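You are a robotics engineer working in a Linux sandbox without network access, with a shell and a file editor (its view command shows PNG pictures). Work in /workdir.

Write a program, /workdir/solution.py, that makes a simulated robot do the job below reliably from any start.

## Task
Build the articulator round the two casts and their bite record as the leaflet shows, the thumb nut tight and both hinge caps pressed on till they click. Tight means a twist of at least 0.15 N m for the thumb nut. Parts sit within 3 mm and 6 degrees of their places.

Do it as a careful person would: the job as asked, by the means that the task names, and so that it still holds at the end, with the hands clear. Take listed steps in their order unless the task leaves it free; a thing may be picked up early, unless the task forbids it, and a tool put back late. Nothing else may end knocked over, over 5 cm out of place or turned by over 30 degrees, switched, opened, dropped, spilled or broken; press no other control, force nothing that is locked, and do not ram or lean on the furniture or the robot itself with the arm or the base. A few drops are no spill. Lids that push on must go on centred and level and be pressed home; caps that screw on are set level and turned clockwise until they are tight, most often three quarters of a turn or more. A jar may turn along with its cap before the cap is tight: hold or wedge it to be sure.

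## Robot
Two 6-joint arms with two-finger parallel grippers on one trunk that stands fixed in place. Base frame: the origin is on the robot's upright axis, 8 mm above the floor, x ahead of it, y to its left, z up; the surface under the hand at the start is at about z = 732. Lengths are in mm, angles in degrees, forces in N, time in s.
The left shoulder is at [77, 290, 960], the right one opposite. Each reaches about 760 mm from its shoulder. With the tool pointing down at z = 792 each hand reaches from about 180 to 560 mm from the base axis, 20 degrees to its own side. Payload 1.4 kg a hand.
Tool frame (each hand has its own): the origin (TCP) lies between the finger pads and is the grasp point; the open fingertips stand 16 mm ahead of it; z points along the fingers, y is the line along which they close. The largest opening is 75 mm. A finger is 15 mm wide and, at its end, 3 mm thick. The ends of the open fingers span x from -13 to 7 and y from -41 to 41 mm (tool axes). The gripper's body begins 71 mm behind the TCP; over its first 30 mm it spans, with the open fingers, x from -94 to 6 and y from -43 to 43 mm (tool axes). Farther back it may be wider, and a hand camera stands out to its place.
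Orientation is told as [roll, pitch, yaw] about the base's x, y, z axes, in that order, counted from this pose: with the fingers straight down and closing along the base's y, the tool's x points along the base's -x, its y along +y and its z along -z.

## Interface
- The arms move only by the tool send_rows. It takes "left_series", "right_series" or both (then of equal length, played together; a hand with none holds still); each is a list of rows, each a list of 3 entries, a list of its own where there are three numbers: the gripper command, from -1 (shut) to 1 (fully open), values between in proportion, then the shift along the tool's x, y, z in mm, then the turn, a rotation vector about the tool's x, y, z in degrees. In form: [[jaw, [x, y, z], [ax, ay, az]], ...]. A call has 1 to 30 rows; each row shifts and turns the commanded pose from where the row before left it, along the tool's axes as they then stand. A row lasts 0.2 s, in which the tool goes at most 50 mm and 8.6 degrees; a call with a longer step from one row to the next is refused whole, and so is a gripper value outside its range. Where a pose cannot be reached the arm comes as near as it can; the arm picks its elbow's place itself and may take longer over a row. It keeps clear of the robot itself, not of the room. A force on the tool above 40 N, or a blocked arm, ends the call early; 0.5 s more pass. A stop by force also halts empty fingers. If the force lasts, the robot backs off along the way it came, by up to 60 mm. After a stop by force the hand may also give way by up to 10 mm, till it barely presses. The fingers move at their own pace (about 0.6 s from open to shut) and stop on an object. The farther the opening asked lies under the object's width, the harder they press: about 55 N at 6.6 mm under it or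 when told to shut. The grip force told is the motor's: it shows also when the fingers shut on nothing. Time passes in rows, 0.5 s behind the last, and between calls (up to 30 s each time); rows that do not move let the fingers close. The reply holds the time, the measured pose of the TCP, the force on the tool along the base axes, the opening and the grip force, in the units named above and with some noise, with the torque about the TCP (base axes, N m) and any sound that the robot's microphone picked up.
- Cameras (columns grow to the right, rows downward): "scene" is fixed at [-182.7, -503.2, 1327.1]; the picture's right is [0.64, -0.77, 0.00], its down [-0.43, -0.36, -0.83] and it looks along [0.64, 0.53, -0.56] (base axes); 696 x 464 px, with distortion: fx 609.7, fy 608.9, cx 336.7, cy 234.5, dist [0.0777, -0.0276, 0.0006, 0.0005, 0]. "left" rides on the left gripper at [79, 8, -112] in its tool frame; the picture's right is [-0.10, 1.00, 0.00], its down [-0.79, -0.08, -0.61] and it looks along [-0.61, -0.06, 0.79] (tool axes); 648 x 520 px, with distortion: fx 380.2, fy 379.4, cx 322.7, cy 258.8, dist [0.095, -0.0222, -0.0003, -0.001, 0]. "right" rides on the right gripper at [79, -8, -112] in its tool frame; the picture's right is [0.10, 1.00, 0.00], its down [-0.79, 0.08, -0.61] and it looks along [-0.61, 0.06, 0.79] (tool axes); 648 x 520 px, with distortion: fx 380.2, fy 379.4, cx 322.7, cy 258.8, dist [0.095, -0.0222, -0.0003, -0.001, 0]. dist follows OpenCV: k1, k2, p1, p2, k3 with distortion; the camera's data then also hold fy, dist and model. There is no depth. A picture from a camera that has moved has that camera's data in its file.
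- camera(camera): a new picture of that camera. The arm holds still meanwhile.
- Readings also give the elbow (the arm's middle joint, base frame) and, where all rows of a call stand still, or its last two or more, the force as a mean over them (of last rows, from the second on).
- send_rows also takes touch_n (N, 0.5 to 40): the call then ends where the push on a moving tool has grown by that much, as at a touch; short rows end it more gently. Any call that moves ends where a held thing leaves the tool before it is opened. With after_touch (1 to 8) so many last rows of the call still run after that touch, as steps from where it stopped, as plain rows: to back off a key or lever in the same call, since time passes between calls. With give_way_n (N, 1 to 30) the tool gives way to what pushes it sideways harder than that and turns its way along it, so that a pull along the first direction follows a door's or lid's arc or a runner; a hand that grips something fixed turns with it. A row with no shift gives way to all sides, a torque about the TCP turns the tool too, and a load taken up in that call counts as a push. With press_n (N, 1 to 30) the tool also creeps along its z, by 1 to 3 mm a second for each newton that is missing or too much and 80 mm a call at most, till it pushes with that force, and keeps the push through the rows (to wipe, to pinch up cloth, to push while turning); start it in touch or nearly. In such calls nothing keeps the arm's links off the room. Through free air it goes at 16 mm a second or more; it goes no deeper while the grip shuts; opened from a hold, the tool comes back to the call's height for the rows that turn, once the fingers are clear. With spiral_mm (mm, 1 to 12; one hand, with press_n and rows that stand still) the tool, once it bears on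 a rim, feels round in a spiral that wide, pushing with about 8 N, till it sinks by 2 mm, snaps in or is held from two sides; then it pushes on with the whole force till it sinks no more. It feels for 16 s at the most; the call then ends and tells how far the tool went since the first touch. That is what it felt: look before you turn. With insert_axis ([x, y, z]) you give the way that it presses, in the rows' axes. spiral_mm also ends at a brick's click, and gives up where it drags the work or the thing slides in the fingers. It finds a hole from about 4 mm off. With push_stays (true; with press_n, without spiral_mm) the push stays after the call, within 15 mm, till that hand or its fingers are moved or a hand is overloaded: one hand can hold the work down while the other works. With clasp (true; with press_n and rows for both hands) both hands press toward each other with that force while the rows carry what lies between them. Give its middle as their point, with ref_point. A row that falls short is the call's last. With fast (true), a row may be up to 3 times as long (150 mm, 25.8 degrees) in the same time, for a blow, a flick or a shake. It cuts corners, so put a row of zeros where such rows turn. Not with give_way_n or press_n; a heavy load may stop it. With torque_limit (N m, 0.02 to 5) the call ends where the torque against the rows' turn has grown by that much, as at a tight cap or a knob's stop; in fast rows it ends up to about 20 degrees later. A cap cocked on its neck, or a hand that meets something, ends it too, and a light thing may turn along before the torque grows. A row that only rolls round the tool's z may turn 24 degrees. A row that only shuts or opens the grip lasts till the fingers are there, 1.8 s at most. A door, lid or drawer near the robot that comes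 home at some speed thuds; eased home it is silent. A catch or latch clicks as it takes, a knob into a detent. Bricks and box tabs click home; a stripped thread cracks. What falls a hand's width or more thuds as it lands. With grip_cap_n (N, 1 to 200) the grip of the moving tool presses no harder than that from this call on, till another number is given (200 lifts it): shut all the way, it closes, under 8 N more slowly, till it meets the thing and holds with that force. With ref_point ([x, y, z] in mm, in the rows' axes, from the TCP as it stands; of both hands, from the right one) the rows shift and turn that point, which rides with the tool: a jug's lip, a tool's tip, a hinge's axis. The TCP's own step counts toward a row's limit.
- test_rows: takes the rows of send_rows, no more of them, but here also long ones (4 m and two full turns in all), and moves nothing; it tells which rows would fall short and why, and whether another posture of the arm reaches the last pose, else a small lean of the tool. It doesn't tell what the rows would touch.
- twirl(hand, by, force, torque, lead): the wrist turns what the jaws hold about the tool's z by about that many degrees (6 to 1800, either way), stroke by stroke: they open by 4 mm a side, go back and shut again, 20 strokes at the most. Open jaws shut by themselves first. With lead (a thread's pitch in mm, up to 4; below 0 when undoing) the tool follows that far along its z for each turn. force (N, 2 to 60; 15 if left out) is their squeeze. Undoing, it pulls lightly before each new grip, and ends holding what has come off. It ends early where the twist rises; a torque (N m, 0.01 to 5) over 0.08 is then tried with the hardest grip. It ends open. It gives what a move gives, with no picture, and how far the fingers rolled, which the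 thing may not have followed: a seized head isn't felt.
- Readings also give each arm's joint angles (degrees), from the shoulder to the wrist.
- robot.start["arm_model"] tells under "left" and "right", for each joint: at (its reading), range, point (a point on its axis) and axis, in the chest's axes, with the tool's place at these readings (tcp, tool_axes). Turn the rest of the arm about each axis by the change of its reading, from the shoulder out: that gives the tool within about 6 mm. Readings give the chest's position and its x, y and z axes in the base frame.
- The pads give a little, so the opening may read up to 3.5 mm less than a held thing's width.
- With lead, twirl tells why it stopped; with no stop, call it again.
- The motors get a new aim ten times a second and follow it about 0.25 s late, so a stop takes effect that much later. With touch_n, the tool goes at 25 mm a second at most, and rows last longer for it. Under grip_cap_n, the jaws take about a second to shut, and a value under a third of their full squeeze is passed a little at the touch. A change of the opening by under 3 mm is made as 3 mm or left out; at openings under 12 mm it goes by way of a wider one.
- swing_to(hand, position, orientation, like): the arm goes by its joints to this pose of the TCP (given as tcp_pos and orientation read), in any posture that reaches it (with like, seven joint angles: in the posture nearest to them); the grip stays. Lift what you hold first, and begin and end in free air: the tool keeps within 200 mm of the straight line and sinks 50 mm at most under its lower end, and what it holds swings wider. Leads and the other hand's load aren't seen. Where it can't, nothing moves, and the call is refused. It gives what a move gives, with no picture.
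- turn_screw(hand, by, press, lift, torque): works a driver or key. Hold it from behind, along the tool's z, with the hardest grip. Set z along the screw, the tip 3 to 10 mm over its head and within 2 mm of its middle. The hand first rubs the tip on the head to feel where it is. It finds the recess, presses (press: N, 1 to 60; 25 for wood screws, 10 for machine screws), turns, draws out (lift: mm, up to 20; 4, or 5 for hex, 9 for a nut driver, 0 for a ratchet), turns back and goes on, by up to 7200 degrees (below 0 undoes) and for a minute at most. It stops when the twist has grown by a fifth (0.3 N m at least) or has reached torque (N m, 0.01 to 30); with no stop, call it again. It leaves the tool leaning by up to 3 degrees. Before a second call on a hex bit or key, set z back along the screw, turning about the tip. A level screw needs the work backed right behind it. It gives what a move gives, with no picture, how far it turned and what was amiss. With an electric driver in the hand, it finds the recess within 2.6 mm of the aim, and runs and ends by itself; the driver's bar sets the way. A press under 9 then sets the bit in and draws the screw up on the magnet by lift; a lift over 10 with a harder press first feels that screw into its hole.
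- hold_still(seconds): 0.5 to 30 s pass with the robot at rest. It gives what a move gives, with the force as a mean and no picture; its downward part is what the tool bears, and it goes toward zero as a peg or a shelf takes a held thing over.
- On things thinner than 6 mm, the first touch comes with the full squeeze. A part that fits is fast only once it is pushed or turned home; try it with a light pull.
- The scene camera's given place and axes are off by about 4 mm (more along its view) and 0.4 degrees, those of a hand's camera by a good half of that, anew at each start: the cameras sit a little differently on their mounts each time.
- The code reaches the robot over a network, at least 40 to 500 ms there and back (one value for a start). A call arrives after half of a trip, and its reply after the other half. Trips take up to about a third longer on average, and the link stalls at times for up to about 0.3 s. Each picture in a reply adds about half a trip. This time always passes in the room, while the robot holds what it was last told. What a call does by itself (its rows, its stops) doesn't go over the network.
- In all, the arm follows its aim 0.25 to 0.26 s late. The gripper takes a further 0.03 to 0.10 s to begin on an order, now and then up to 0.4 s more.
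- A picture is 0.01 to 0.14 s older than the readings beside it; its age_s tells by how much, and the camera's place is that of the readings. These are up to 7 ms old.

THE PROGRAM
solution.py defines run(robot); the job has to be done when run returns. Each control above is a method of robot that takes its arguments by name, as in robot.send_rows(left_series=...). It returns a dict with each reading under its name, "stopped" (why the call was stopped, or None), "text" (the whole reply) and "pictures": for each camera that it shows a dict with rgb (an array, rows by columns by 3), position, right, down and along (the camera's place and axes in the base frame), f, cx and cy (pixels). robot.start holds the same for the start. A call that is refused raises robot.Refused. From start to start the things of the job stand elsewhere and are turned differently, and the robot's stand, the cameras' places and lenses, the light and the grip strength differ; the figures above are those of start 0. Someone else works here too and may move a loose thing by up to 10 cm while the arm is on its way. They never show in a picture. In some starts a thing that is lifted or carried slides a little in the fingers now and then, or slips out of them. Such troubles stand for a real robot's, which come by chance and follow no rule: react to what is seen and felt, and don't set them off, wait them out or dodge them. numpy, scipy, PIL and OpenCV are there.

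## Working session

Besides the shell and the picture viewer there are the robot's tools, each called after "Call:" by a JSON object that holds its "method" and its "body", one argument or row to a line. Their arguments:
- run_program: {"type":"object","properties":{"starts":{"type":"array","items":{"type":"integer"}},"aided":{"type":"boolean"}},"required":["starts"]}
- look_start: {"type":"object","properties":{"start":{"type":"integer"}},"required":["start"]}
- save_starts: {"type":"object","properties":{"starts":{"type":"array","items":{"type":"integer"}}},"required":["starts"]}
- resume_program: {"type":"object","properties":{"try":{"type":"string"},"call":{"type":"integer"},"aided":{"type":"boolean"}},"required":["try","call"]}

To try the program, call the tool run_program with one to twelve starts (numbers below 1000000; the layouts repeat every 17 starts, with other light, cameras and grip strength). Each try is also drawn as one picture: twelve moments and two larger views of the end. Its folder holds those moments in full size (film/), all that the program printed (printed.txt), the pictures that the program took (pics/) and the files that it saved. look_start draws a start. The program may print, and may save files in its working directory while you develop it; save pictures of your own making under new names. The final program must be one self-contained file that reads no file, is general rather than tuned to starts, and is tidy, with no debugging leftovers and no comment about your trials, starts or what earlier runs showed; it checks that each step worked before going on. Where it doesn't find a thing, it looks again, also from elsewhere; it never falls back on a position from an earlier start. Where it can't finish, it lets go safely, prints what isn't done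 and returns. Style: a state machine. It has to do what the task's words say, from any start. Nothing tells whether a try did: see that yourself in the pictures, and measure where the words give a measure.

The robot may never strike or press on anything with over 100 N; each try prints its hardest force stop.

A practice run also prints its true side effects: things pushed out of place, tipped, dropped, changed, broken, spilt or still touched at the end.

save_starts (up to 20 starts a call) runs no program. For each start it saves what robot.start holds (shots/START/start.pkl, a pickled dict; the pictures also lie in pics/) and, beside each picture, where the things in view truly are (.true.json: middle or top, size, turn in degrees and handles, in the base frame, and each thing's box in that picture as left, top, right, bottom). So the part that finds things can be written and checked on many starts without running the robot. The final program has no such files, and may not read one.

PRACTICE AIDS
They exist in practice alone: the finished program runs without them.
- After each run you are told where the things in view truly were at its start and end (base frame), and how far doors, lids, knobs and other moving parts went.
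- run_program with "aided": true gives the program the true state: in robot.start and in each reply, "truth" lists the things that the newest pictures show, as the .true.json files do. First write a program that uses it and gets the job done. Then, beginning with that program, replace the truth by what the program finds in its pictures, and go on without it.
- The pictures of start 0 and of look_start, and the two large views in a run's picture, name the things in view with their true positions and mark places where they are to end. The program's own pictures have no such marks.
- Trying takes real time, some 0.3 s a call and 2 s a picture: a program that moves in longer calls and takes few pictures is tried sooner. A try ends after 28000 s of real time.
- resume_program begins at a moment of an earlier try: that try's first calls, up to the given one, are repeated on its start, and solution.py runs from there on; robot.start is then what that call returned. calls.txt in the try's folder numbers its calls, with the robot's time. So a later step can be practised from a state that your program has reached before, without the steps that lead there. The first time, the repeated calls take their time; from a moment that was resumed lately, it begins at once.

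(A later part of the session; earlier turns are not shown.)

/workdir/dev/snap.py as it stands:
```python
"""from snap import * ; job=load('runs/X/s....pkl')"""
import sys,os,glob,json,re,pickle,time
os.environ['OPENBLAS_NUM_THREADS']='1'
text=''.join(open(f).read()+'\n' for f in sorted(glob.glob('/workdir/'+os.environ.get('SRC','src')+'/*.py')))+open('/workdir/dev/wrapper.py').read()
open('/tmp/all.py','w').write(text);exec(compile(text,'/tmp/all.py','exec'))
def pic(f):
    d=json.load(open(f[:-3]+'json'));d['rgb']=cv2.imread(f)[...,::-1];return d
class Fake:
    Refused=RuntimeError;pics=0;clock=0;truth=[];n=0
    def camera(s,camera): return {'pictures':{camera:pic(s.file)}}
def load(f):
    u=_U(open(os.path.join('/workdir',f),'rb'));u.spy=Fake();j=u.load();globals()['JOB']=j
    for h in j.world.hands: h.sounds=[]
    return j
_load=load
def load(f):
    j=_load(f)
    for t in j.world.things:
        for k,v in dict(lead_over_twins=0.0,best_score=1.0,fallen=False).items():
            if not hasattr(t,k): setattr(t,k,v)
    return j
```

```bash
cd /workdir && cat src/i_planner.py
```

```text
# ---------------------------------------------------------------------------
# Choosing grasps and ways that are within reach and clear of everything
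# ---------------------------------------------------------------------------

TILTS = [quarter + tilt for quarter in (-180, -90, 0, 90) for tilt in (0, 12, 24, 36, 44, 49, 51, 54, 66, 78)]
OVER_LOW, OVER_TALL = 35.0, 75.0    # heights over the bench that clear the low and the tall loose parts
PULLS = (0, 60, 130)                # mm by which a way may bend toward the shoulder
BENCH_EDGE = -180.0                 # in the frame's axes
ROOMY = HALF_OPEN, range(-50, 51, 25), range(-90, 91, 30)    # for a touch: the opening, and the swings and rolls to try
CRAMPED = 0, range(-75, 76, 15), range(-180, 180, 15)
STOPOVER_COST = 4.0
STROKE_STEP = 8.0
PARKED = np.array([-20.0, -13.0, 108.0, 60.0, 90.0, 0.0])


def block(*spans):
    return halfspaces(list(itertools.product(*spans)))


TRUNK = [block((-200, 168), (-470, 470), (820, 905)), block((-200, 50), (-50, 50), (0, 1800))]
BENCH = block((-200, 1500), (-1500, 1500), (-100, 0))
SURROUNDINGS = [block((-400, 500), (-1200, -495), (-100, 185)), block((50, 500), (-1200, -570), (0, 420)),
                block((345, 600), (-1200, 1200), (0, 1200)), block((-200, 500), (462, 1200), (0, 70))]
WRIST_BALLS = np.array([(x, y, -88, 20) for x in (-78, -55, -32, -10) for y in (-34, -11, 11, 34)]
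                       + [(-100, y, -77, 14) for y in (-30, 0, 30)] + [(-44, 0, z, 38) for z in (-120, -145, -170)]
                       + [(x, 0, -132 + 0.2 * x, 12) for x in (5, 25, 45, 62)] + [(84, 0, -119, 23)], float)


@functools.lru_cache(maxsize=None)
def gripper_balls(gap):
    """Rows of centre and radius that fill the fingers, the wrist and the camera."""
    balls, sections = [], np.array(FINGER_SECTIONS[::-1], float)
    for z in (14, 9, 3, -4, -12, -21, -32, -45, -60):
        back, inner, outer = (np.interp(z, sections[:, 0], column) for column in sections.T[1:])
        radius = (outer - inner) / 2
        for x in np.linspace(back + radius, 6.2 - radius, int((6.2 - back) / (5 + radius)) + 2):
            balls += [(x, side * (gap / 2 + inner + radius), z, radius) for side in (1, -1)]
    return np.vstack([balls, WRIST_BALLS])


def arm_balls(hand, joints, tool_balls):
    points, axes, _ = chain(hand.name, joints)
    wrist_motor = points[4] + 60 * SIDE[hand.name] * axes[4]
    links = np.vstack([np.linspace(points[2], points[3], 7), points[3:5].mean(0), wrist_motor])
    return (np.vstack([apply(hand.tool_at(joints), tool_balls[:, :3]), links]),
            np.r_[tool_balls[:, 3], np.full(len(links), 45.0)])


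def stretch(joints):
    """The cost of an elbow that is nearly straight."""
    return (max(0, 60 - joints[2]) / 18) ** 2


class Room:
    """All that one arm has to keep clear of: the things but for those left out, and the parts to come at their places."""

    def __init__(self, world, hand, left_out=(), to_come=(), other_joints=PARKED):
        self.world, self.hand, self.bench = world, hand, world.bench.placed[2, 3]
        self.things = [planes for part in to_come for planes in screens_of(part.shape, world.place_of(part))]
        for thing in world.things:
            if thing.found and thing not in left_out:
                margin = [0, 0, 0, 8 * (thing is world.leaflet)]
                self.things += [planes - margin for planes in screens_of(thing.shape, thing.placed)]
        solids = self.things + TRUNK + [BENCH @ inverse(world.bench.placed)]
        if world.site is not None:
            solids += [planes @ inverse(world.site) for planes in SURROUNDINGS]
        self.planes, self.firsts = np.vstack(solids), np.cumsum([0] + [len(planes) for planes in solids[:-1]])
        self.other = arm_balls(hand.other, other_joints, WRIST_BALLS)

    def distances(self, points):
        return np.maximum.reduceat(self.planes[:, :3] @ points.T + self.planes[:, 3:], self.firsts).min(0)

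    def clearance(self, joints, tool_balls):
        centres, radii = arm_balls(self.hand, joints, tool_balls)
        between = (cdist(centres, self.other[0]) - self.other[1]).min(1) - 20
        return (np.minimum(self.distances(centres), between) - radii).min()

    def way(self, goal, held=None):
        """Legs of joint angles from here to the goal: up, across and down."""
        hand, balls = self.hand, gripper_balls(round(self.hand.gap))
        if held:
            balls = np.vstack([balls, np.c_[apply(held.rest, held.shape.skin), np.full(len(held.shape.skin), 2.0)]])
        wanted = [min(self.clearance(hand.joints, balls) - 2, 8), 18, min(self.clearance(goal, balls) - 2, 8)]
        direct = hand.line(hand.joints, goal, 15)
        if len(direct) < 6 and min(self.clearance(joints, balls) for joints in direct) > min(wanted):
            return [direct]
        best = -np.inf, None
        for stops in self.routes(goal, balls, held):
            legs = [hand.line(a, b, pace) for a, b, pace in zip(stops, stops[1:], (15, 22, 15))]
            short = min(min(self.clearance(joints, balls) for joints in leg) - need for leg, need in zip(legs, wanted))
            if short > best[0]:
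                best = short, [leg for leg, start in zip(legs, stops) if np.abs(leg[-1] - start).max() > 0.5]
            if short > 0:
                break
        if best[0] < -8:
            raise Setback("there is no clear way")
        return best[1]

    def routes(self, goal, balls, held):
        """The corners of the ways to try, the best first. A pull below zero leads away from the bench's edge."""
        def above(joints, level, pull):
            tool = self.hand.tool_at(joints)
            rise = max(self.bench + level - (apply(tool, balls[:, :3])[:, 2] - balls[:, 3]).min(), 0)
            heading = yaw_of(self.world.site) if pull < 0 else self.bearing(tool[:3, 3])
            return within_range(self.hand.joints_for(shifted(tool, rot("z", heading) @ [-pull, 0, rise])))

        start, lowest, pulls = self.hand.joints, OVER_TALL, zip(PULLS, PULLS)
        if held:
            ahead = apply(inverse(self.world.site), held.middle)[0]
            pulls = itertools.product([*PULLS, *(ahead - line for line in (-50, 10) if ahead < line - 15)], PULLS)
            if all(part.found and not (part.loose and part.middle[2] > self.bench + 10) for part in self.world.parts):
                lowest = OVER_LOW
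        routes = ([start, above(start, level, first), above(goal, level, last), goal]
                  for level, (first, last) in itertools.product(np.arange(lowest, 240, 25), pulls))
        return sorted(routes, key=lambda stops: self.peril(stops, held) + 5 * sum(map(stretch, stops))) if held else routes

    def peril(self, stops, held):
        """How easily the part would go over the bench's edge on this way; the deeper it falls, the farther it bounces."""
        back, total = inverse(self.world.site), 0.0
        middles = [apply(back @ self.hand.tool_at(joints) @ held.rest, held.shape.middle) for joints in stops]
        for here, there, step in zip(middles, middles[1:], np.diff(stops, axis=0)):
            ahead, _, height = np.linspace(here, there, 9).T
            chances = np.exp(2 * (BENCH_EDGE - ahead) / np.maximum(height, 10))
            total += max(norm(there - here), 4 * np.abs(step).max()) * (0.02 + chances.mean())
        return total

    def bearing(self, point):
        x, y, _ = point - SHOULDER * [1, SIDE[self.hand.name], 1]
        return np.degrees(np.arctan2(y, x))

    def vantages(self, point, distances):
        """Poses of the tool from which its camera has a good view of the point."""
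        for side in (-1, 1):
            for swing, tilt, away in itertools.product((25, 55, 70), (32, 20, 5, -10, 42), distances):
                attitude = rot("z", self.bearing(point) + side * swing) @ rot("y", -tilt) @ DOWNWARD
                tool = pose(point, attitude) @ pose((0.35 * away - 36, 0, -away))
                if self.strain(tool, 0) < 3 and self.clearance(self.hand.joints_for(tool), gripper_balls(WIDE_OPEN)) > 20:
                    yield tool
                    break

    def strain(self, tool, rise):
        """How awkward it is for the arm to go straight up and down between the tool's pose and the rise above it."""
        cost = 0.0
        for lift in (0, rise):
            joints = self.hand.joints_for(shifted(tool, lift * UP))
            if leeway(joints) < 2:
                return np.inf
            cost += (max(0, 10 - leeway(joints)) / 8) ** 2 + stretch(joints)
            cost += (joints[5] / 130) ** 2 + ((joints[4] - 90) / 50) ** 2
        return cost

    def crowding(self, tool, rise, opening, watched):
        """How near the arm comes to other things there, and whether they hide the watched point."""
        balls = gripper_balls(opening).copy()
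        balls[:, 3] += np.clip(0.12 * (9 - balls[:, 2]), 0, 5)
        clear = min(self.clearance(self.hand.joints_for(shifted(tool, lift * UP)), balls) for lift in (4, rise / 2, rise))
        eye = apply(tool, self.hand.camera.rest[:3, 3]) + rise / 2 * UP
        if clear < 0.5:
            return np.inf
        return (max(0, 6 - clear) / 2) ** 2 + 0.7 * hidden(self.things, eye, watched[None])[0]

    def cost(self, tool, rise, opening):
        strain = self.strain(tool, rise)
        return strain if strain == np.inf else strain + self.crowding(tool, rise, opening, apply(tool, PAD))


@dataclass
class Move:
    """One carry of a part; pick and place are the tool's poses in the part's axes."""
    cost: float
    hand: Hand
    grip: Grip
    tilt: float
    pick: np.ndarray
    place: np.ndarray
    stopover: tuple = None      # what it is put on and where, if that is not yet its seat
    origin: tuple = None        # what it was taken from, and where


@dataclass
class Touch:
    """The shut fingers' tips bear on a spot of the part, counted from its middle, and may draw it along by a shift."""
    cost: float
    hand: Hand
    opening: float              # of the fingers as they come and go
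    attitude: np.ndarray
    spot: np.ndarray
    shift: np.ndarray


@dataclass
class Stroke:
    """A grasp of the nut, counted from its middle, that the hand can turn from the yaw first down to the yaw last."""
    hand: Hand
    grasp: np.ndarray
    opening: float
    first: float
    last: float
    turned: float = 0.0

    @property
    def halfway(self):
        return (self.first + self.last) / 2

    @property
    def yaw(self):
        return self.halfway + wrap(yaw_of(self.hand.tool.placed @ inverse(self.grasp)) - self.halfway)

    @property
    def middle(self):
        return (self.hand.tool.placed @ inverse(self.grasp))[:3, 3]

    def tool(self, middle, yaw):
        return pose(middle, rot("z", yaw)) @ self.grasp

    def arc(self, middle, yaw, pace=STROKE_STEP):
        """Joint angles that turn the hand to a yaw, while it soon gets to the given middle."""
        yaw = min(yaw, self.first + 2)
        shares = np.linspace(0, 1, max(int(abs(yaw - self.yaw) / pace) + 2, 4))[1:]
        soon = np.minimum(shares * max(abs(yaw - self.yaw) / 60, 1), 1)
        return [self.hand.joints_for(self.tool(self.middle + near * (middle - self.middle), self.yaw + share * (yaw - self.yaw)))
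                for share, near in zip(shares, soon)]

    def drawn_arc(self, place):
        """The rest of the stroke, degree by degree, drawing the nut toward its place."""
        draw = np.clip(2 * (place[:3, 3] - self.middle), -3, 3) * [1, 1, 0]
        return self.arc(self.middle + draw - 0.5 * UP, self.last, 1.0)


def top_of(shape, at):
    return apply(at, np.vstack(shape.corners))[:, 2].max()


def hover(shape, at, tool):
    """How far above a grasp the tool is clear of the shape."""
    return max(top_of(shape, at) - apply(tool, PAD)[2] + 20, 30)


def withdrawn(tool, rise):
    """The tool raised along the faces that lie between its fingers."""
    way = UP - tool[2, 1] * tool[:3, 1]
    return shifted(tool, rise * way / max(way[2], 0.75))


@functools.lru_cache(maxsize=None)
def grasp_of(grip, tilt):
    """The tool's pose in the part's axes, with the fingers leaning away from the camera by the tilt."""
    cosine, sine = np.cos(np.radians(tilt)), np.sin(np.radians(tilt))
    above_level = grip.low + 5.5 * abs(cosine) + 6 * abs(sine) - grip.level
    pad = upright(grip.x, 0, grip.level + np.clip(2 * cosine, -1, 1) * above_level, grip.yaw)
    return pad @ pose(rotation=rot("y", -tilt) @ DOWNWARD) @ pose(-PAD)


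def slant(tool):
    """The cost of a grasp that is not straight from above, with the fingers side by side."""
    lean, heel = 180 - tilt_of(tool), np.degrees(np.arcsin(min(abs(tool[2, 1]), 1)))
    return (lean / 50) ** 2 + (heel / 15) ** 2 if lean < 60 and heel < 30 else np.inf


def fingertip(attitude):
    """The lowest point of the shut fingers, in the tool's axes."""
    return np.r_[np.tanh(-8 * attitude[2, :2]) * [5.5, 2.8], 15.5]


def touching(attitude, point):
    return pose(point, attitude) @ pose(-fingertip(attitude))


def cheapest(holds):
    return min((cost for cost, _ in holds.values()), default=np.inf)


class Planner:
    def __init__(self, world, part, left_out=(), to_come=()):
        self.world, self.part = world, part
        self.rooms = [Room(world, hand, [part, *left_out], to_come) for hand in world.hands]

    def holds(self, at, mouth=0.0):
        """For each hand, grip and tilt that will do for the part at that pose: the cost and the grasp."""
        part, table, watched = self.part, {}, apply(at, self.part.shape.middle)
        turns = part.turns(np.degrees(np.arctan2(at[2, 1], at[2, 0])) if part.kind.period == ROUND else 0)
        for grip, tilt in itertools.product(part.kind.grips, TILTS):
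            tools = [tool for tool in at @ turns @ grasp_of(grip, tilt) if tool[2, 2] < 0 and slant(tool) < np.inf]
            for room in self.rooms if tools else ():
                rise, key, best = max(hover(part.shape, at, tools[0]), mouth + 15), (room.hand, grip, tilt), np.inf
                strains = [room.strain(tool, rise) + slant(tool) + grip.cost / 2 + part.mishaps[key] for tool in tools]
                for i in np.argsort(strains):
                    if strains[i] >= best:
                        break
                    cost = strains[i] + room.crowding(tools[i], rise, grip.opening, watched)
                    if cost < best:
                        best, table[key] = cost, (cost, inverse(at) @ tools[i])
        return table

    def picks(self):
        return self.holds(self.part.placed)

    def next_move(self, picks=None):
        """The first move of the cheapest way to the seat. Given picks of its own, the part only goes aside."""
        def best_move(holds, onward):
            moves = [Move(cost + onward[key][0], *key, grasp, *onward[key][1:])
                     for key, (cost, grasp) in holds.items() if key in onward]
            return min(moves, key=lambda move: move.cost, default=None)

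        def cheaper(*moves):
            return min(filter(None, moves), key=lambda move: move.cost, default=None)

        to_seat, to_stopover, stops = self.holds(self.world.seat_of(self.part), self.part.kind.mouth), {}, []
        move = None if picks else best_move(self.picks, to_seat)
        picks = picks or self.picks
        for tried, stopovers in enumerate(self.stopovers(self.stances) if picks else ()):
            if move and move.cost < STOPOVER_COST + 2 + 5 * tried:
                break
            stops += [(stop, self.holds(stop[0].placed @ stop[1], 20)) for stop in stopovers]
            for stop, holds in stops * 4:
                wobble = (apply(stop[1], self.part.shape.middle)[2] / 25) ** 2 * (stop[0] is self.world.bench)
                then = cheaper(best_move(holds, to_seat), best_move(holds, to_stopover))
                for key, (cost, grasp) in holds.items() if then else ():
                    cost += STOPOVER_COST + wobble + then.cost
                    if cost < to_stopover.get(key, [np.inf])[0]:
                        to_stopover[key] = cost, grasp, stop
            move = cheaper(move, best_move(picks, to_stopover))
        return move

    def resting_place(self, move):
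        """Where the held part can be put down as it now lies in the fingers: best in the hole that it came from."""
        part, room = self.part, self.rooms[self.world.hands.index(move.hand)]
        hole = [move.origin] if move.origin[0] is not self.world.bench else []
        as_held = [part.shape.lying(part.placed[:3, :3])]
        for parent, rest in itertools.chain(hole, *self.stopovers(self.stances), *self.stopovers(as_held)):
            known = parent is self.world.bench or parent.found
            if known and room.cost(parent.placed @ rest @ inverse(part.rest), 20, move.grip.opening) < 12:
                return parent, rest
        return move.origin

    @property
    def stances(self):
        """A part is put down no farther from upright than it lies; only the pin, which would not stand, is laid down."""
        low, high = (45, 135) if self.part.kind is PIN else (0, tilt_of(self.part.placed) + 45)
        return [stance for stance in self.part.kind.stances if low <= tilt_of(stance) < high]

    def stopovers(self, stances):
        """For one free spot after the other, the ways in which the part can be put down there."""
        world, part = self.world, self.part
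        for other in world.parts:
            if other.kind is part.kind is POST and other is not part and other.parent is not world.frame:
                yield [(world.frame, other.seat)]
        reach = max(norm(apply(stance, part.shape.skin)[:, :2]).max() for stance in stances)
        grid = np.array(list(itertools.product(np.arange(-170 + reach, 150, 20), np.arange(-420, 421, 20), [8])))
        spots = apply(world.site, grid)
        free = outside(self.rooms[0].things, spots) - reach
        far = norm(spots[:, :2] - [400, 0]) + 0.6 * norm(spots - part.middle) - 3 * np.minimum(free, 25 + 50 * (len(stances) > 1))
        far[free < 12] = np.inf
        for _ in range(5):
            if far.min() < np.inf:
                spot = spots[np.argmin(far)]
                far[norm(spots - spot) < 80] = np.inf
                yield [(world.bench, upright(*apply(inverse(world.bench.placed), spot)[:2], 0, yaw) @ stance)
                       for stance in stances for yaw in part.kind.yaws(stance, 30)]

    def drag(self):
        """The easiest way to draw the part to where it can be gripped, once it has slid off what it leans on."""
        part, lying, drags = self.part, self.world.laid_down(self.part.shape, self.part.placed), []
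        skin, lengths = apply(lying, part.shape.skin), np.arange(0, 121, 10)
        for heading in range(0, 360, 20):
            way = rot("z", heading)[:, 0]
            overlaps = [(outside(self.rooms[0].things, skin + length * way) < 1).sum() for length in lengths]
            for length, overlap in zip(lengths[1:], overlaps[1:]):
                if overlap > 1.3 * overlaps[0] or not self.world.on_bench(part.middle + 2 * length * way):
                    break
                if length % 40 == 0 and not overlap and cheapest(self.holds(shifted(lying, (length - 10) * way))) < 12:
                    drags += self.touches(length * way)
                    break
        return min(drags, key=lambda drag: drag.cost, default=None)

    def touches(self, shift):
        """The tips bear on the part behind its middle, the farther the more easily it would topple."""
        part, touches = self.part, []
        column = np.arange(0, 60, 0.25)[:, None] * UP - (11 if part.kind is INCISAL_TABLE else 3) * unit(shift)
        spot = column[np.flatnonzero(outside(screens_of(part.shape, part.placed), part.middle + column) < 0.1).max(initial=0)]
        for opening, swings, rolls in (ROOMY, CRAMPED):
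            for room, swing, lean, roll in itertools.product(self.rooms, swings, (10, 22, 32, 40, 48, 55), rolls):
                attitude = rot("z", room.bearing(part.middle) + swing) @ rot("y", -lean) @ rot("z", roll) @ DOWNWARD
                cost = norm(shift) / 20 + (lean / 50) ** 2 + abs(attitude[2, 1])
                for share, above, gap in ((0, 0, 0), (1, 0, 0), (0.5, 0, 0), (0, 12, opening), (1, 16, opening)):
                    if cost < np.inf:
                        cost += room.cost(touching(attitude, part.middle + spot + share * shift + above * UP), 8, gap) / 3
                if cost < np.inf:
                    touches.append(Touch(cost, room.hand, opening, attitude, spot, shift))
            if touches:
                break
        return touches

    def stroke(self):
        """The longest clockwise turn that a hand can give the part where it is."""
        part, best = self.part, (1.0, None)
        grip = part.kind.grips[0]
        for room, tilt in itertools.product(self.rooms, (15, 8, 24, 36)):
            stroke = None
            for yaw in np.arange(176, -180, -STROKE_STEP):
                if stroke is None:
                    grasp, worth = pose(-part.shape.middle) @ grasp_of(grip, tilt), -abs(tilt - 15) / 5
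                    stroke = Stroke(room.hand, grasp, grip.opening, yaw, yaw)
                tool = stroke.tool(part.middle, yaw)
                cost = room.strain(tool, 3)
                if cost > 5 or room.crowding(tool, 10, stroke.opening, part.middle) > 6:
                    stroke = None
                    continue
                worth += 1 - cost / 8
                if worth > best[0]:
                    best = worth, replace(stroke, last=yaw)
        if best[1] is None:
            raise Setback("neither hand can turn it")
        return best[1]
```

```bash
cd /workdir && cat src/g_hand.py src/e_kinematics.py
```

```text
# ---------------------------------------------------------------------------
# Moving a soft arm exactly: commands lead the joints by their friction and load
# ---------------------------------------------------------------------------

class Setback(Exception):
    """A step did not work."""


CAMERA_MOUNT = {"left": from_twist([80.49, 7.14, -111.49, -0.4973, -0.54676, 1.60152]),
                "right": from_twist([79.49, -6.96, -111.98, -0.53443, -0.48377, 1.41511])}
STIFFNESS = np.radians([80, 80, 80, 10, 10, 10])              # N m per degree
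FRICTION = np.array([0.3, 0.45, 0.2, 0.55, 0.6, 0.6])         # degrees that a moving joint trails
FRICTION_BY_WEIGHT = np.array([0, 1.0, 0.52, 0.3, 0, 0])      # and more, the more weight it bears
SMALLEST_STEP = np.array([0.25, 0.17, 0.6, 0.14, 0.15, 0.5])  # degrees; smaller steps are lost in stick and slip
NO_FORCE = np.zeros(3)


class Hand:
    def __init__(self, robot, belief, name):
        self.robot, self.name = robot, name
        self.reply = robot.start
        self.linkage = Linkage(belief, name, self.read_joints())
        self.tool = Node(belief, self.linkage, np.eye(4), spread(0.5, 0.1))
        self.camera = Node(belief, self.tool, CAMERA_MOUNT[name], spread(2.5, 0.25))
        self.told_mount = inverse(self.read_pose()) @ View(robot.start["pictures"][name]).told
        self.command, self.load, self.roughness = self.joints, np.zeros(6), np.ones(6)
        self.opening, self.squeeze = WIDE_OPEN, 30.0
        self.in_step, self.sounds = False, []
        self.other = None

    def reading(self, what):
        return np.array(self.reply[f"{self.name}_{what}"], float)

    def read_pose(self):
        turn = Rotation.from_euler("xyz", self.reading("orientation"), degrees=True)
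        return pose(self.reading("tcp_pos"), turn.as_matrix() @ DOWNWARD)

    def read_joints(self):
        """The joint angles, with the rounding of their readings taken out by way of the pose's."""
        joints, told = np.delete(self.reading("joint angles"), 2), self.read_pose()
        points, axes, tool = chain(self.name, joints)
        slopes = np.c_[np.radians(np.cross(axes, tool[:3, 3] - points)), axes, np.eye(6)].T
        misses = np.r_[told[:3, 3] - tool[:3, 3], np.degrees(to_twist(told @ inverse(tool))[3:]), np.zeros(6)]
        return joints + np.linalg.lstsq(slopes, misses, rcond=None)[0]

    @property
    def joints(self):
        return self.linkage.joints

    @property
    def gap(self):
        return float(self.reading("finger_gap"))

    @property
    def blocked(self):
        return norm(self.reading("ft_force")) > 12

    def is_at(self, joints):
        return np.abs(joints - self.joints).max() <= 1

    def joints_for(self, tool):
        return self.linkage.joints_for(tool @ inverse(self.tool.rest))

    def tool_at(self, joints):
        return self.linkage.tool_at(joints) @ self.tool.rest

    def friction_at(self, joints):
        return self.roughness * (FRICTION + FRICTION_BY_WEIGHT * np.abs(levers(joints)))

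    def take(self, reply):
        self.reply = reply
        self.sounds += re.findall("snap|click|pop", str(reply.get("heard")))
        self.linkage.follow(self.read_joints())

    def picture(self):
        view = View(self.robot.camera(camera=self.name)["pictures"][self.name])
        self.linkage.follow(backward(self.name, view.told @ inverse(self.told_mount)))
        return view

    def synchronise(self):
        """Makes the commanded pose a known one; rows only tell steps from it."""
        if self.in_step:
            return
        here = self.read_pose()
        try:
            self.take(self.robot.swing_to(hand=self.name, position=self.reading("tcp_pos").tolist(),
                                          orientation=self.reading("orientation").tolist()))
            self.in_step = True
        except self.robot.Refused:
            return
        self.command = backward(self.name, here)

    def rows_to(self, command):
        for count in itertools.count(1):
            poses = [forward(self.name, joints) for joints in np.linspace(self.command, command, count + 1)]
            steps = np.array([to_twist(inverse(a) @ b) for a, b in zip(poses, poses[1:])])
            if norm(steps[:, :3]).max() < 48 and norm(steps[:, 3:]).max() < np.radians(8.4):
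                self.command, jaw = command, 2 * self.opening / WIDE_OPEN - 1
                return [[jaw, step[:3].tolist(), np.degrees(step[3:]).tolist()] for step in steps]

    def send(self, commands):
        rows = [row for command in commands for row in self.rows_to(command)]
        for first in range(0, len(rows), 30):
            series = {f"{self.name}_series": rows[first:first + 30]}
            self.take(self.robot.send_rows(**series, grip_cap_n=self.squeeze))
            reasons = [f"{key}: {text}" for key, text in self.reply.items()
                       if text and (key.startswith("stopped") or "out of reach" in key)]
            if reasons:
                self.command, self.in_step = self.joints, False
                raise Setback(reasons[0])

    def follow(self, path, force=NO_FORCE, point=PAD, free=True):
        """Goes through these joint angles and comes to rest, all the while pushing with the force at a point of the tool."""
        before, path = self.joints, np.vstack([self.joints, path, *[path[-1]] * 3])
        way, friction = np.tanh(np.diff(path[:-3], axis=0) / 0.02), self.friction_at(path[-1])
        lead = friction * np.vstack([0.8 * way[0], way, way[-1], way[-1], 0.4 * way[-1]])
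        if force.any():
            lead += [self.lead_for(joints, point, force) for joints in path]
        self.send(path + self.load + lead)
        if free and not self.blocked:
            steady = np.abs(way[-3:].mean(0)) > 0.95
            short = np.clip(path[-1] - self.joints, -1, 1) * steady * np.where(np.abs(path[-1] - before) > 1.5, 1, 0.6)
            self.load = np.clip(self.load + 0.55 * short, -2.5, 2.5)
            self.roughness = np.clip(self.roughness + 0.15 * short * way[-1] / friction, 0.7, 1.6)

    def line(self, start, goal, pace):
        """Joint angles along a straight way between two sets of them, pace mm apart."""
        a, b = self.tool_at(start), self.tool_at(goal)
        count = int(max(norm(b[:3, 3] - a[:3, 3]), 4 * np.abs(goal - start).max()) / pace) + 1
        swung = np.linspace(start, goal, count + 1)[1:]
        straight = np.array([self.joints_for(pose(position, self.tool_at(joints)[:3, :3]))
                             for joints, position in zip(swung, np.linspace(a[:3, 3], b[:3, 3], count + 1)[1:])])
        return straight if min(map(leeway, straight)) > -1 else swung

    def glide(self, goal, pace=8.0, free=True):
        joints = self.joints_for(goal)
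        if leeway(joints) < -4:
            raise Setback("the arm does not reach there")
        self.follow(self.line(self.joints, joints, pace), free=free)

    def missing(self, goal, point):
        """The shift of a point of the tool, and the turn, that would bring the tool to the goal."""
        here = self.tool.placed
        return np.r_[apply(goal, point) - apply(here, point), to_twist(goal @ inverse(here))[3:]]

    def lead_for(self, joints, point, force, twist=0.0):
        """The lead of the joints for a force at a point of the tool and a twist about the upright."""
        torques = joint_torques(self.name, joints, force, apply(forward(self.name, joints), point))
        return (torques + twist * chain(self.name, joints)[1][:, 2]) / STIFFNESS

    def step_to(self, goal, point, slack=1.0):
        """The joints' step to a goal near by; where the elbow or the trunk joint would jump, the wrist makes up for it."""
        twists = self.linkage.twists(self.joints)
        twists[:3] += np.cross(twists[3:].T, apply(self.tool.placed, point)).T
        weights, missing, moving = np.array([1, 1, 0.6, 30, 30, 50]), self.missing(goal, point), np.ones(6, bool)
        for joint in (2, 0, 0):
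            step = np.linalg.lstsq(weights[:, None] * twists * moving, weights * missing, rcond=1e-6)[0]
            moving[joint] = abs(step[joint]) > SMALLEST_STEP[joint]
        moving &= np.abs(step) > SMALLEST_STEP * [1, slack, 1, slack, slack, slack]
        return moving * (step + np.sign(step) * JOINT_PLAY + self.linkage.play)

    def creep(self, goal, point, force=NO_FORCE, free=True):
        path = np.linspace(self.joints, self.joints + self.step_to(goal, point), 3)[1:]
        self.follow(path, force, point, free)

    def settle(self, goal, point=PAD, slack=1.0):
        for _ in range(6):
            step = self.step_to(goal, point, slack)
            if not step.any():
                return
            if np.abs(step).max() > 3:
                self.glide(goal)
            else:
                self.creep(goal, point)
            if self.blocked:
                self.relax()
                raise Setback("the hand has met something")

    def lean(self, path, push, point=PAD, twist=0.0):
        """Aims at these joint angles in turn, pushing down at a point of the tool and twisting clockwise."""
        commands = [joints + self.load + self.lead_for(joints, point, -push * UP, -twist) for joints in path]
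        self.send(commands if len(commands) > 1 else [(self.command + commands[0]) / 2, commands[0]])

    def relax(self):
        self.lean([self.joints], 0.0)

    def set_jaws(self, opening, squeeze=None):
        self.opening, self.squeeze = float(np.clip(opening, 0, WIDE_OPEN)), squeeze or self.squeeze
        self.send([self.command] * (3 if opening else 7))


# ---------------------------------------------------------------------------
# The arms' kinematics
# ---------------------------------------------------------------------------

SIDE = {"left": 1, "right": -1}
SHOULDER = np.array([60.0, 300.0, 960.0])
SHOULDER_OFFSET, UPPER_ARM, FOREARM, ELBOW_OFFSET, WRIST = 20.0, 264.0, 245.0, 60.0, 74.0
TOOL = np.array([44.0, 0.0, 166.3])
JOINT_LOW = np.array([-140, -20, 24, -84, 8, -114])
JOINT_HIGH = np.array([160, 112, 150, 84, 172, 114])


def chain(hand, joints):
    """A point on each joint's axis, the axes, and the tool's pose."""
    side = SIDE[hand]
    turned = rot("z", -side * joints[0])
    upper, fore, wrist = (turned @ rot("y", angle) for angle in np.cumsum(joints[1:4]))
    tool = wrist @ rot("x", -side * (joints[4] - 90)) @ rot("z", -side * joints[5])
    points = np.cumsum([SHOULDER * [1, side, 1], SHOULDER_OFFSET * turned[:, 0], UPPER_ARM * upper[:, 2],
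                        fore @ [-ELBOW_OFFSET, 0, FOREARM], WRIST * wrist[:, 2], np.zeros(3)], 0)
    axes = np.array([-side * UP, *[turned[:, 1]] * 3, -side * wrist[:, 0], -side * tool[:, 2]])
    return points, axes, pose(points[5] + tool @ TOOL, tool)


def forward(hand, joints):
    return chain(hand, joints)[2]


def backward(hand, tool):
    """The joint angles for a pose of the tool; out of reach, the elbow comes out past its limit."""
    side = SIDE[hand]
    x, y, z = tool[:3, 3] - tool[:3, :3] @ TOOL - SHOULDER * [1, side, 1]
    heading = np.arctan2(y, x)
    local = rot("z", -np.degrees(heading)) @ tool[:3, :3]
    pitch = np.arctan2(local[0, 2], local[2, 2]) % (2 * np.pi)
    out, up = np.hypot(x, y) - SHOULDER_OFFSET - WRIST * np.sin(pitch), z - WRIST * np.cos(pitch)
    fore = np.hypot(FOREARM, ELBOW_OFFSET)
    bend = np.arccos(min(1.0, max(-1.0, (out ** 2 + up ** 2 - UPPER_ARM ** 2 - fore ** 2) / (2 * UPPER_ARM * fore))))
    shoulder = np.arctan2(out, up) - np.arctan2(fore * np.sin(bend), UPPER_ARM + fore * np.cos(bend))
    elbow = bend + np.arctan2(ELBOW_OFFSET, FOREARM)
    return np.degrees([-side * heading, shoulder, elbow, pitch - shoulder - elbow,
                       np.pi / 2 + side * np.arcsin(min(1.0, max(-1.0, local[1, 2]))),
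                       -side * np.arctan2(local[1, 0], local[1, 1])])


def leeway(joints):
    return min((joints - JOINT_LOW).min(), (JOINT_HIGH - joints).min())


def within_range(joints):
    return np.clip(joints, JOINT_LOW + 1, JOINT_HIGH - 1)


def levers(joints):
    """How much of the arm's own weight bends each joint, roughly from -1 to 1."""
    upper, fore, wrist = np.radians(np.cumsum(joints[1:4]))
    beyond_elbow = FOREARM * np.sin(fore) - ELBOW_OFFSET * np.cos(fore) + WRIST * np.sin(wrist)
    return np.array([0, (1.3 * UPPER_ARM * np.sin(upper) + beyond_elbow) / 500, beyond_elbow / 250, np.sin(wrist),
                     np.cos(np.radians(joints[4])) * np.cos(wrist), 0])


def joint_torques(hand, joints, force, point):
    """N m at each joint for the tool to exert a force at a point."""
    points, axes, _ = chain(hand, joints)
    return (np.cross(point - points, force) * axes).sum(1) / 1000
```

```bash
cd /workdir && ls runs | tail -12 && python3 dev/near.py 057 2>&1 | cut -c1-200 | head -60; cat dev/way_test.py; cat dev/way_cmp.py
```

```text
055_start59
056_start59
057_start5000
057_start5001
057_start5002
057_start5003
057_start5004
057_start5005
057_start5006
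057_start5007
057_start5008
057_start5009
057_start5000 
057_start5001 
057_start5002 BRING left post #318 #320 err [-0.2  1.3 -3.   1.5 -0.2  0. ] q3 29 | BRING arm #403 #404 err [ 0.   3.6 -8.5  4.4 -0.5 -0.6] q3 16
057_start5003 APPROACH right cap #794 frame [ -4.8 -14.7  -2.4  -0.3   0.   -1.6]
057_start5004 SEARCH upper cast #309 frame [-1.6  7.4 -3.   0.4  0.   0.2]
057_start5005 
057_start5006 
057_start5007 
057_start5008 
057_start5009 
"""dev/py way_test.py RUNPREFIX..: plans each carry from the lift snapshots; writes /tmp/ways_SRC.pkl"""
from snap import *
out={}
for run in sorted(sum([glob.glob(f'/workdir/runs/{r}*') for r in sys.argv[1:]],[])):
    for f in sorted(glob.glob(run+'/s*_lift.pkl')):
        j=load(f);w=j.world;h=j.hand;p=j.part
        holder,rest=j.move.origin
        up=j.mouth_of(holder)+25-j.height_over(holder.placed@rest)
        if up<12: continue
        h.linkage.joints=within_range(h.joints_for(shifted(h.tool.placed,(up-5)*UP)))
        t=time.process_time();room=Room(w,h,[p],other_joints=h.other.joints)
        try: legs=room.way(h.joints_for(j.holding_at(j.mouth+15)),p)
        except Setback: out[f]=None;continue
        t=time.process_time()-t
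        path=np.vstack([np.vstack([leg,[leg[-1]]*5]) for leg in legs])
        at=np.array([apply(inverse(w.site)@h.tool_at(q)@p.rest,p.shape.middle) for q in path])
        balls=np.vstack([gripper_balls(round(h.gap)),np.c_[apply(p.rest,p.shape.skin),np.full(len(p.shape.skin),2.0)]])
        clear=np.array([room.clearance(q,balls) for q in path])
        out[f]=dict(name=p.name,at=at,t=t,clear=clear,path=path,legs=[len(l) for l in legs])
pickle.dump(out,open('/tmp/ways_%s.pkl'%os.environ.get('SRC','src').split('/')[-1],'wb'))
import pickle,numpy as np,collections
A,B=[pickle.load(open(f'/tmp/ways_{s}.pkl','rb')) for s in ('src_l','src')]
def ch(w): return np.minimum(np.exp(-2*(w['at'][:,0]+180)/w['at'][:,2]),2)
print('no way',sum(a is None for a in A.values()),sum(b is None for b in B.values()),'of',len(A))
by=collections.defaultdict(list)
for f in A:
    if A[f] and B[f]:
        r=[[ch(w).mean(),ch(w).max(),len(w['at']),w['at'][:,2].mean(),w['t'],w['path'][:,2].min(),np.median(w['clear'])] for w in (A[f],B[f])]
        by[A[f]['name']].append(r);by['ALL'].append(r)
print('name n | mean chance, max chance, rows, height, cpu, min J3, median clearance (old>new)')
for n,r in by.items():
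    m=np.mean(r,0);print('%-15s %3d | %.3f>%.3f  %.2f>%.2f  %.0f>%.0f  %.0f>%.0f  %.2f>%.2f  %.0f>%.0f  %.0f>%.0f'%(n,len(r),*m.T.ravel()))
r=np.array(by['ALL']);print('max cpu',r[:,:,4].max(0),'J3<35',(r[:,:,5]<35).sum(0))
for f in sorted((f for f in B if B[f]),key=lambda f:-ch(B[f]).mean())[:12]:
    w=B[f];print(f[14:],w['name'],'%.2f>%.2f'%(ch(A[f]).mean(),ch(w).mean()),w['at'][np.r_[0,np.cumsum(np.array(w['legs'])+5)-1]].round().astype(int).tolist())
```

```bash
cd /workdir && cat dev/wrapper.py; cat dev/story.sh; cat dev/end049.py
```

```text
# ---- development wrapper: logging only ----
import pickle, time, traceback, io, os
np.set_printoptions(suppress=True, linewidth=220, precision=2)
RESUME = None
_log = []
_T0 = time.process_time()
def log(*a):
    _log.append(' '.join(('%.2f' % x if isinstance(x, float) else str(x)) for x in a))
def tw(a):
    return to_twist(a) * [1, 1, 1, 57.3, 57.3, 57.3]
class Spy:
    def __init__(s, robot):
        s.r = robot; s.start = robot.start; s.Refused = robot.Refused; s.n = 0; s.pics = 0; s.calls = []; s.truth = {}; s.clock = 0; s.last = robot.start
    def __getattr__(s, name):
        f = getattr(s.r, name)
        def g(**k):
            try: rep = f(**k)
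            except s.Refused as e:
                log('   REFUSED', name, e); raise
            s.n += 1; s.pics += name == 'camera'
            s.calls.append((name, k, {a: b for a, b in rep.items() if a != 'pictures'}))
            if name == 'camera': s.truth = rep.get('truth', [])
            if 'clock' in rep: s.clock = rep['clock']; s.last = rep
            odd = {a: b for a, b in rep.items() if b and not a.startswith(('left_', 'right_', 'chest', 'left joints', 'right joints')) and a not in ('text', 'truth', 'pictures', 'clock')}
            if odd: log('   #%d' % s.n, name, odd)
            return rep
        return g
_study = Sight.study; _fit = Sight.fit; _learn = Sight.learn; _track = Sight.track
def study(s):
    s.fits = {}; s.learned = {}; t = time.process_time()
    before = {x: (x.found, s.belief.expect(s.camera, x)[0]) for x in s.world.things if x.parent}
    _study(s); out = s.confirmed
    spy = s.world.robot
    im = (255 * (s.view.rgb[..., ::-1] / 255.) ** .8).astype(np.uint8); im = cv2.resize(im, None, fx=1.5, fy=1.5, interpolation=cv2.INTER_CUBIC)
    words = []
    for x, f in {**s.fits, **s.learned}.items():
        if f.seen < 0.2: continue
        words.append('%s%s %d/%d' % ('' if x in out else '!', ('+' if x in out and not before.get(x, [0])[0] else '') + x.name[0] + x.name.split()[-1][:3], f.score * 100, f.seen * 100))
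        o = f.outline; miss, clear = o.misses(f.at, .7)
        for p, m, c in zip(s.view.project(apply(f.at, o.points)), miss, clear):
            q = (p + .5) * 1.5 - .5
            cv2.circle(im, (int(q[0] * 16), int(q[1] * 16)), 9, ((0, 255, 0) if x in out else (0, 255, 255)) if abs(m) < 1 and c > .3 else (0, 0, 255), -1, cv2.LINE_AA, 4)
    cv2.imwrite('v%04d.jpg' % spy.n, im[::-1, ::-1], [cv2.IMWRITE_JPEG_QUALITY, 88])
    log('  look #%d p%d %s %.1fs' % (spy.n, spy.pics, s.hand.name[0], time.process_time() - t), ', '.join(words))
    for x in (s.world.frame, JOB.part):
        if x in out and x in before: log('      surprise', x.name, tw(inverse(before[x][1]) @ s.belief.expect(s.camera, x)[0]))
    if JOB.part and JOB.part.kind is NUT and not JOB.held and JOB.part.parent is s.world.frame: log('      NUT', *[tw(inverse(s.world.frame.placed @ x.seat) @ x.placed).round(1) for x in (JOB.part, s.world.named['arm'], s.world.named['upper cast'], s.world.named['bite record'])])
    if JOB.held: log('      to target', tw(inverse(JOB.target) @ JOB.part.placed))
    return out
def fit(s, thing, *a):
    f = _fit(s, thing, *a)
    if not a: s.fits[thing] = f
    return f
def learn(s, thing, f):
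    s.learned[thing] = f; return _learn(s, thing, f)
Sight.study, Sight.fit, Sight.learn = study, fit, learn
_creep = Hand.creep; _follow = Hand.follow; _jaws = Hand.set_jaws
D6 = np.array([1, 1, 1, 57.3, 57.3, 57.3])
def creep(s, goal, point, push=NO_FORCE, free=True, **k):
    a = s.missing(goal, point) * D6; q = s.joints; _creep(s, goal, point, push, free, **k)
    log('    creep #%d' % s.robot.n, a.round(1), '->', (s.missing(goal, point) * D6).round(1), 'dq', (s.joints - q).round(2), 'F', s.reading('ft_force'), *(['push %.1f h %.2f' % (norm(push), JOB.height)] if JOB.held and not free else ['force', push.round(1)] if push.any() else []))
def follow(s, path, *a, **k):
    _follow(s, path, *a, **k)
    if len(path) > 2: log('    follow #%d' % s.robot.n, s.name[0], len(path), s.tool.placed[:3, 3].round(0), 'q', s.joints.round(0), 'err', s.joints - path[-1], 'load', s.load, 'fr', s.friction_at(s.joints))
_send = Hand.send
def send(s, c, **k):
    import sys
    who = sys._getframe(2).f_code.co_name; a = s.tool.placed; _send(s, c, **k)
    if who in ('tighten', 'press'): log('    %s #%d' % (who, s.robot.n), 'moved', (-s.missing(a, PAD) * D6).round(1), 'lag6 %.2f' % (s.command - s.joints - s.load)[5], 'F', s.reading('ft_force'), 'T', s.reading('torque'), s.gap)
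Hand.send = send
def jaws(s, *a, **k):
    _jaws(s, *a, **k); log('    jaws #%d' % s.robot.n, a, s.gap, s.reading('grip_force'), 'F', s.reading('ft_force'))
Hand.creep, Hand.follow, Hand.set_jaws = creep, follow, jaws
_CONST = lambda: {k: v for k, v in globals().items() if isinstance(v, (Kind, type)) and getattr(v, '__module__', None) == Kind.__module__}
class _P(pickle.Pickler):
    def persistent_id(s, o):
        if isinstance(o, Spy): return 'robot'
        if not hasattr(s, 'ids'):
            s.ids = {id(v): k for k, v in _CONST().items()}; s.ids.update({id(v.shape): k + '.shape' for k, v in _CONST().items() if isinstance(v, Kind)})
        return s.ids.get(id(o))
class _U(pickle.Unpickler):
    def persistent_load(s, k): return s.spy if k == 'robot' else eval(k)
    def load(s):
        j = super().load()
        for x in j.world.things:
            x.best_score = getattr(x, 'best_score', 1.0)
        for h in j.world.hands: h.roughness = getattr(h, 'roughness', np.ones(6))
        return j
def snapshot(job, name):
    for h in job.world.hands: h.reply = {k: v for k, v in h.reply.items() if k != 'pictures'}
    with open('s%04d_%s.pkl' % (job.robot.n, name), 'wb') as f: _P(f, 1).dump(job)
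def _state(name):
    f = getattr(Job, name)
    @functools.wraps(f)
    def g(s):
        log('%s %s #%d t=%.0f cpu=%.0f' % (name.upper(), s.part.name if s.part else '', s.robot.n, s.robot.clock, time.process_time() - _T0))
        if name in SNAP: snapshot(s, name)
        try: out = f(s)
        except Exception as e:
            log('  SETBACK', repr(e)); raise
        finally: open('log.txt', 'w').write('\n'.join(_log) + '\n')
        if name in ('plan', 'look_ahead', 'make_room') and out == s.approach: log('   ', s.part.name, s.move.hand.name, s.move.grip, 'tilt %.0f cost %.1f' % (s.move.tilt, s.move.cost), 'stopover' if s.move.stopover else '')
        if name in ('make_room', 'press') and s.touch: log('    touch', s.touch.hand.name, 'cost %.1f lean %.0f' % (s.touch.cost, 180 - tilt_of(s.touch.attitude)), s.touch.shift)
        if name in ('search', 'draw') and s.part.parent: log('    now', s.part.found, s.part.middle, 'tilt %.0f' % tilt_of(s.part.placed))
        if name == 'verify': log('    seat error', tw(inverse(s.world.frame.placed @ s.part.seat) @ s.part.placed))
        if name in ('survey', 'finish'):
            for x in s.world.things: log('   ', x.name, x.found, x.done, x.middle.round(1), '%.1f %.1f' % (wrap(yaw_of(x.placed) - 90), tilt_of(x.placed)))
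            if name == 'finish':
                for x in s.world.parts: log('    MISFIT', x.name, tw(inverse(s.world.place_of(x)) @ x.placed).round(1))
            log('    bench', s.world.bench.placed[2, 3])
        return out
    setattr(Job, name, g)
SNAP = ('choose', 'search', 'lift', 'insert', 'tighten', 'recover', 'inspect')
STATES = 'prepare start_afresh survey search look_again choose look_ahead make_room draw turn_back bring plan approach grip lift carry insert true_up release verify reach_nut grip_nut straighten_cast slacken tighten open_nut centre_arm press check_cap put_down recover inspect finish'.split()
def run(robot):
    global JOB
    for n in STATES:
        if hasattr(Job, n): _state(n)
    spy = Spy(robot); pickle.dump({k: v for k, v in robot.start.items() if k != 'pictures'}, open('start.pkl', 'wb'))
    try:
        if RESUME:
            u = _U(open(RESUME, 'rb')); u.spy = spy; JOB = u.load()
            n, name = os.path.basename(RESUME)[1:-4].split('_', 1); spy.n = int(n)
            JOB.prepare = getattr(JOB, name)
        else: JOB = Job(spy)
        JOB.run()
    except Exception: log(traceback.format_exc()); print(traceback.format_exc()[-700:])
    open('log.txt', 'w').write('\n'.join(_log) + '\n'); pickle.dump(spy.calls, open('calls.pkl', 'wb'))
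    print('calls %d pics %d clock %.0f cpu %.0f' % (spy.n, spy.pics, spy.clock, time.process_time() - _T0))
#!/bin/bash
# story.sh run [pattern]: compact list of plans, searches and setbacks
grep -E "^(SEARCH|TURN_BACK|DRAW)|SETBACK|  now |cost [0-9]" /workdir/runs/$1/log.txt | sed -E 's/Grip\(width=([0-9]+).*yaw=([0-9.]+), cost=[0-9.]+\)/w\1 y\2/; s/ t=[0-9]+ cpu/ cpu/; s/SETBACK Setback/!!/; s/ +/ /g' | cut -c1-90 | uniq -c | sed -E 's/^ +1 //' | tr '\n' '|'; echo
import numpy as np
# name: frame(x,y,z,turn), table, plate, lower, record, upper, postL, postR, arm, pin, capL, capR, nut
R = {
2010: [(450,104,754,-91),(389,105,761),(460,104,760,89),(459,104,783,-93),(457,104,804,-93),(460,104,836,-92),(518,158,805,-91),(516,48,805,-91),(450,104,848,-91),(389,105,822),(518,158,862),(516,48,862),(461,104,861)],
2011: [(457,44,754,-88),(394,42,761),(466,45,760,92),(465,45,783,-90),(463,44,804,-89),(465,45,836,-88),(521,102,805,-88),(525,-8,805,-88),(456,45,848,-88),(395,42,823),(521,102,863),(525,-8,863),(465,45,861)],
2012: [(430,2,760,-90),(368,2,767),(439,2,766,-92),(439,2,789,-93),(436,3,810,-91),(439,2,842,-89),(497,57,811,-90),(496,-53,811,-91),(430,2,854,-91),(368,2,828),(497,57,869),(496,-53,869),(439,2,867)],
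2013: [(450,63,749,-86),(388,59,756),(459,64,755,-87),(459,64,778,-88),(455,64,799,-89),(458,64,831,-87),(512,122,800,-86),(519,12,800,-87),(448,63,843,-87),(387,60,818),(512,122,858),(519,12,858),(459,64,856)],
2014: [(471,34,746,-94),(410,38,753),(481,34,752,85),(480,34,774,-96),(478,35,796,-96),(480,35,827,-95),(542,85,797,-94),(533,-26,797,-94),(471,35,840,-94),(411,39,814),(542,85,854),(533,-26,854),(481,35,853)],
2015: [(410,91,757,-91),(348,91,764),(419,91,763,-92),(418,90,786,-92),(416,90,807,-90),(418,90,839,-89),(477,144,808,-91),(475,34,808,-91),(409,91,851,-91),(348,91,826),(477,144,866),(475,34,866),(419,90,864)],
2016: [(453,136,757,-90),(391,135,764),(463,136,763,-90),(462,136,786,-91),(459,135,807,-90),(461,135,839,-90),(519,191,808,-89),(520,81,808,-90),(452,136,851,-90),(391,135,826),(519,191,866),(520,81,866),(462,135,864)],
3001: [(410,91,752,-91),(348,91,759),(419,91,758,-92),(418,91,781,-93),(416,90,802,-92),(418,90,834,-93),(477,144,803,-91),(475,35,803,-91),(409,90,846,-91),(348,91,821),(477,144,861),(475,35,861),(418,90,859)],
3005: [(455,97,747,-90),(392,97,754),(464,97,753,-91),(463,97,776,-93),(460,97,797,-91),(463,97,829,-88),(521,152,798,-90),(521,42,798,-91),(454,97,841,-90),(393,97,815),(521,152,856),(521,42,856),(463,97,854)],
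3009: [(402,94,744,-90),(340,94,751),(411,94,750,-91),(411,94,773,-92),(408,94,794,-91),(411,95,826,-91),(468,149,795,-90),(468,40,795,-90),(401,94,838,-90),(339,93,812),(468,149,853),(468,40,853),(411,95,851)],
}
N = dict(table=(-62.5,0,7),plate=(9,0,6),lower=(8.5,0,29),record=(6,0,50),upper=(8.5,0,82),postL=(66,55,51),postR=(66,-55,51),arm=(-1,0,94),pin=(-62.5,0,69),capL=(66,55,109),capR=(66,-55,109),nut=(9,0,107))
for s,(f,*ps) in R.items():
    a=np.radians(f[3]+90); M=np.array([[np.cos(a),-np.sin(a),0],[np.sin(a),np.cos(a),0],[0,0,1]])
    d={n:np.linalg.norm(np.array(p[:3])-f[:3]-M@v) for (n,v),p in zip(N.items(),ps)}
    t={n:abs((p[3]-f[3]+90)%180-90) for n,p in zip(N,ps) if len(p)>3}
    print(s,'worst mm',max(d,key=d.get),round(max(d.values()),1),'worst deg',max(t,key=t.get),max(t.values()))
```

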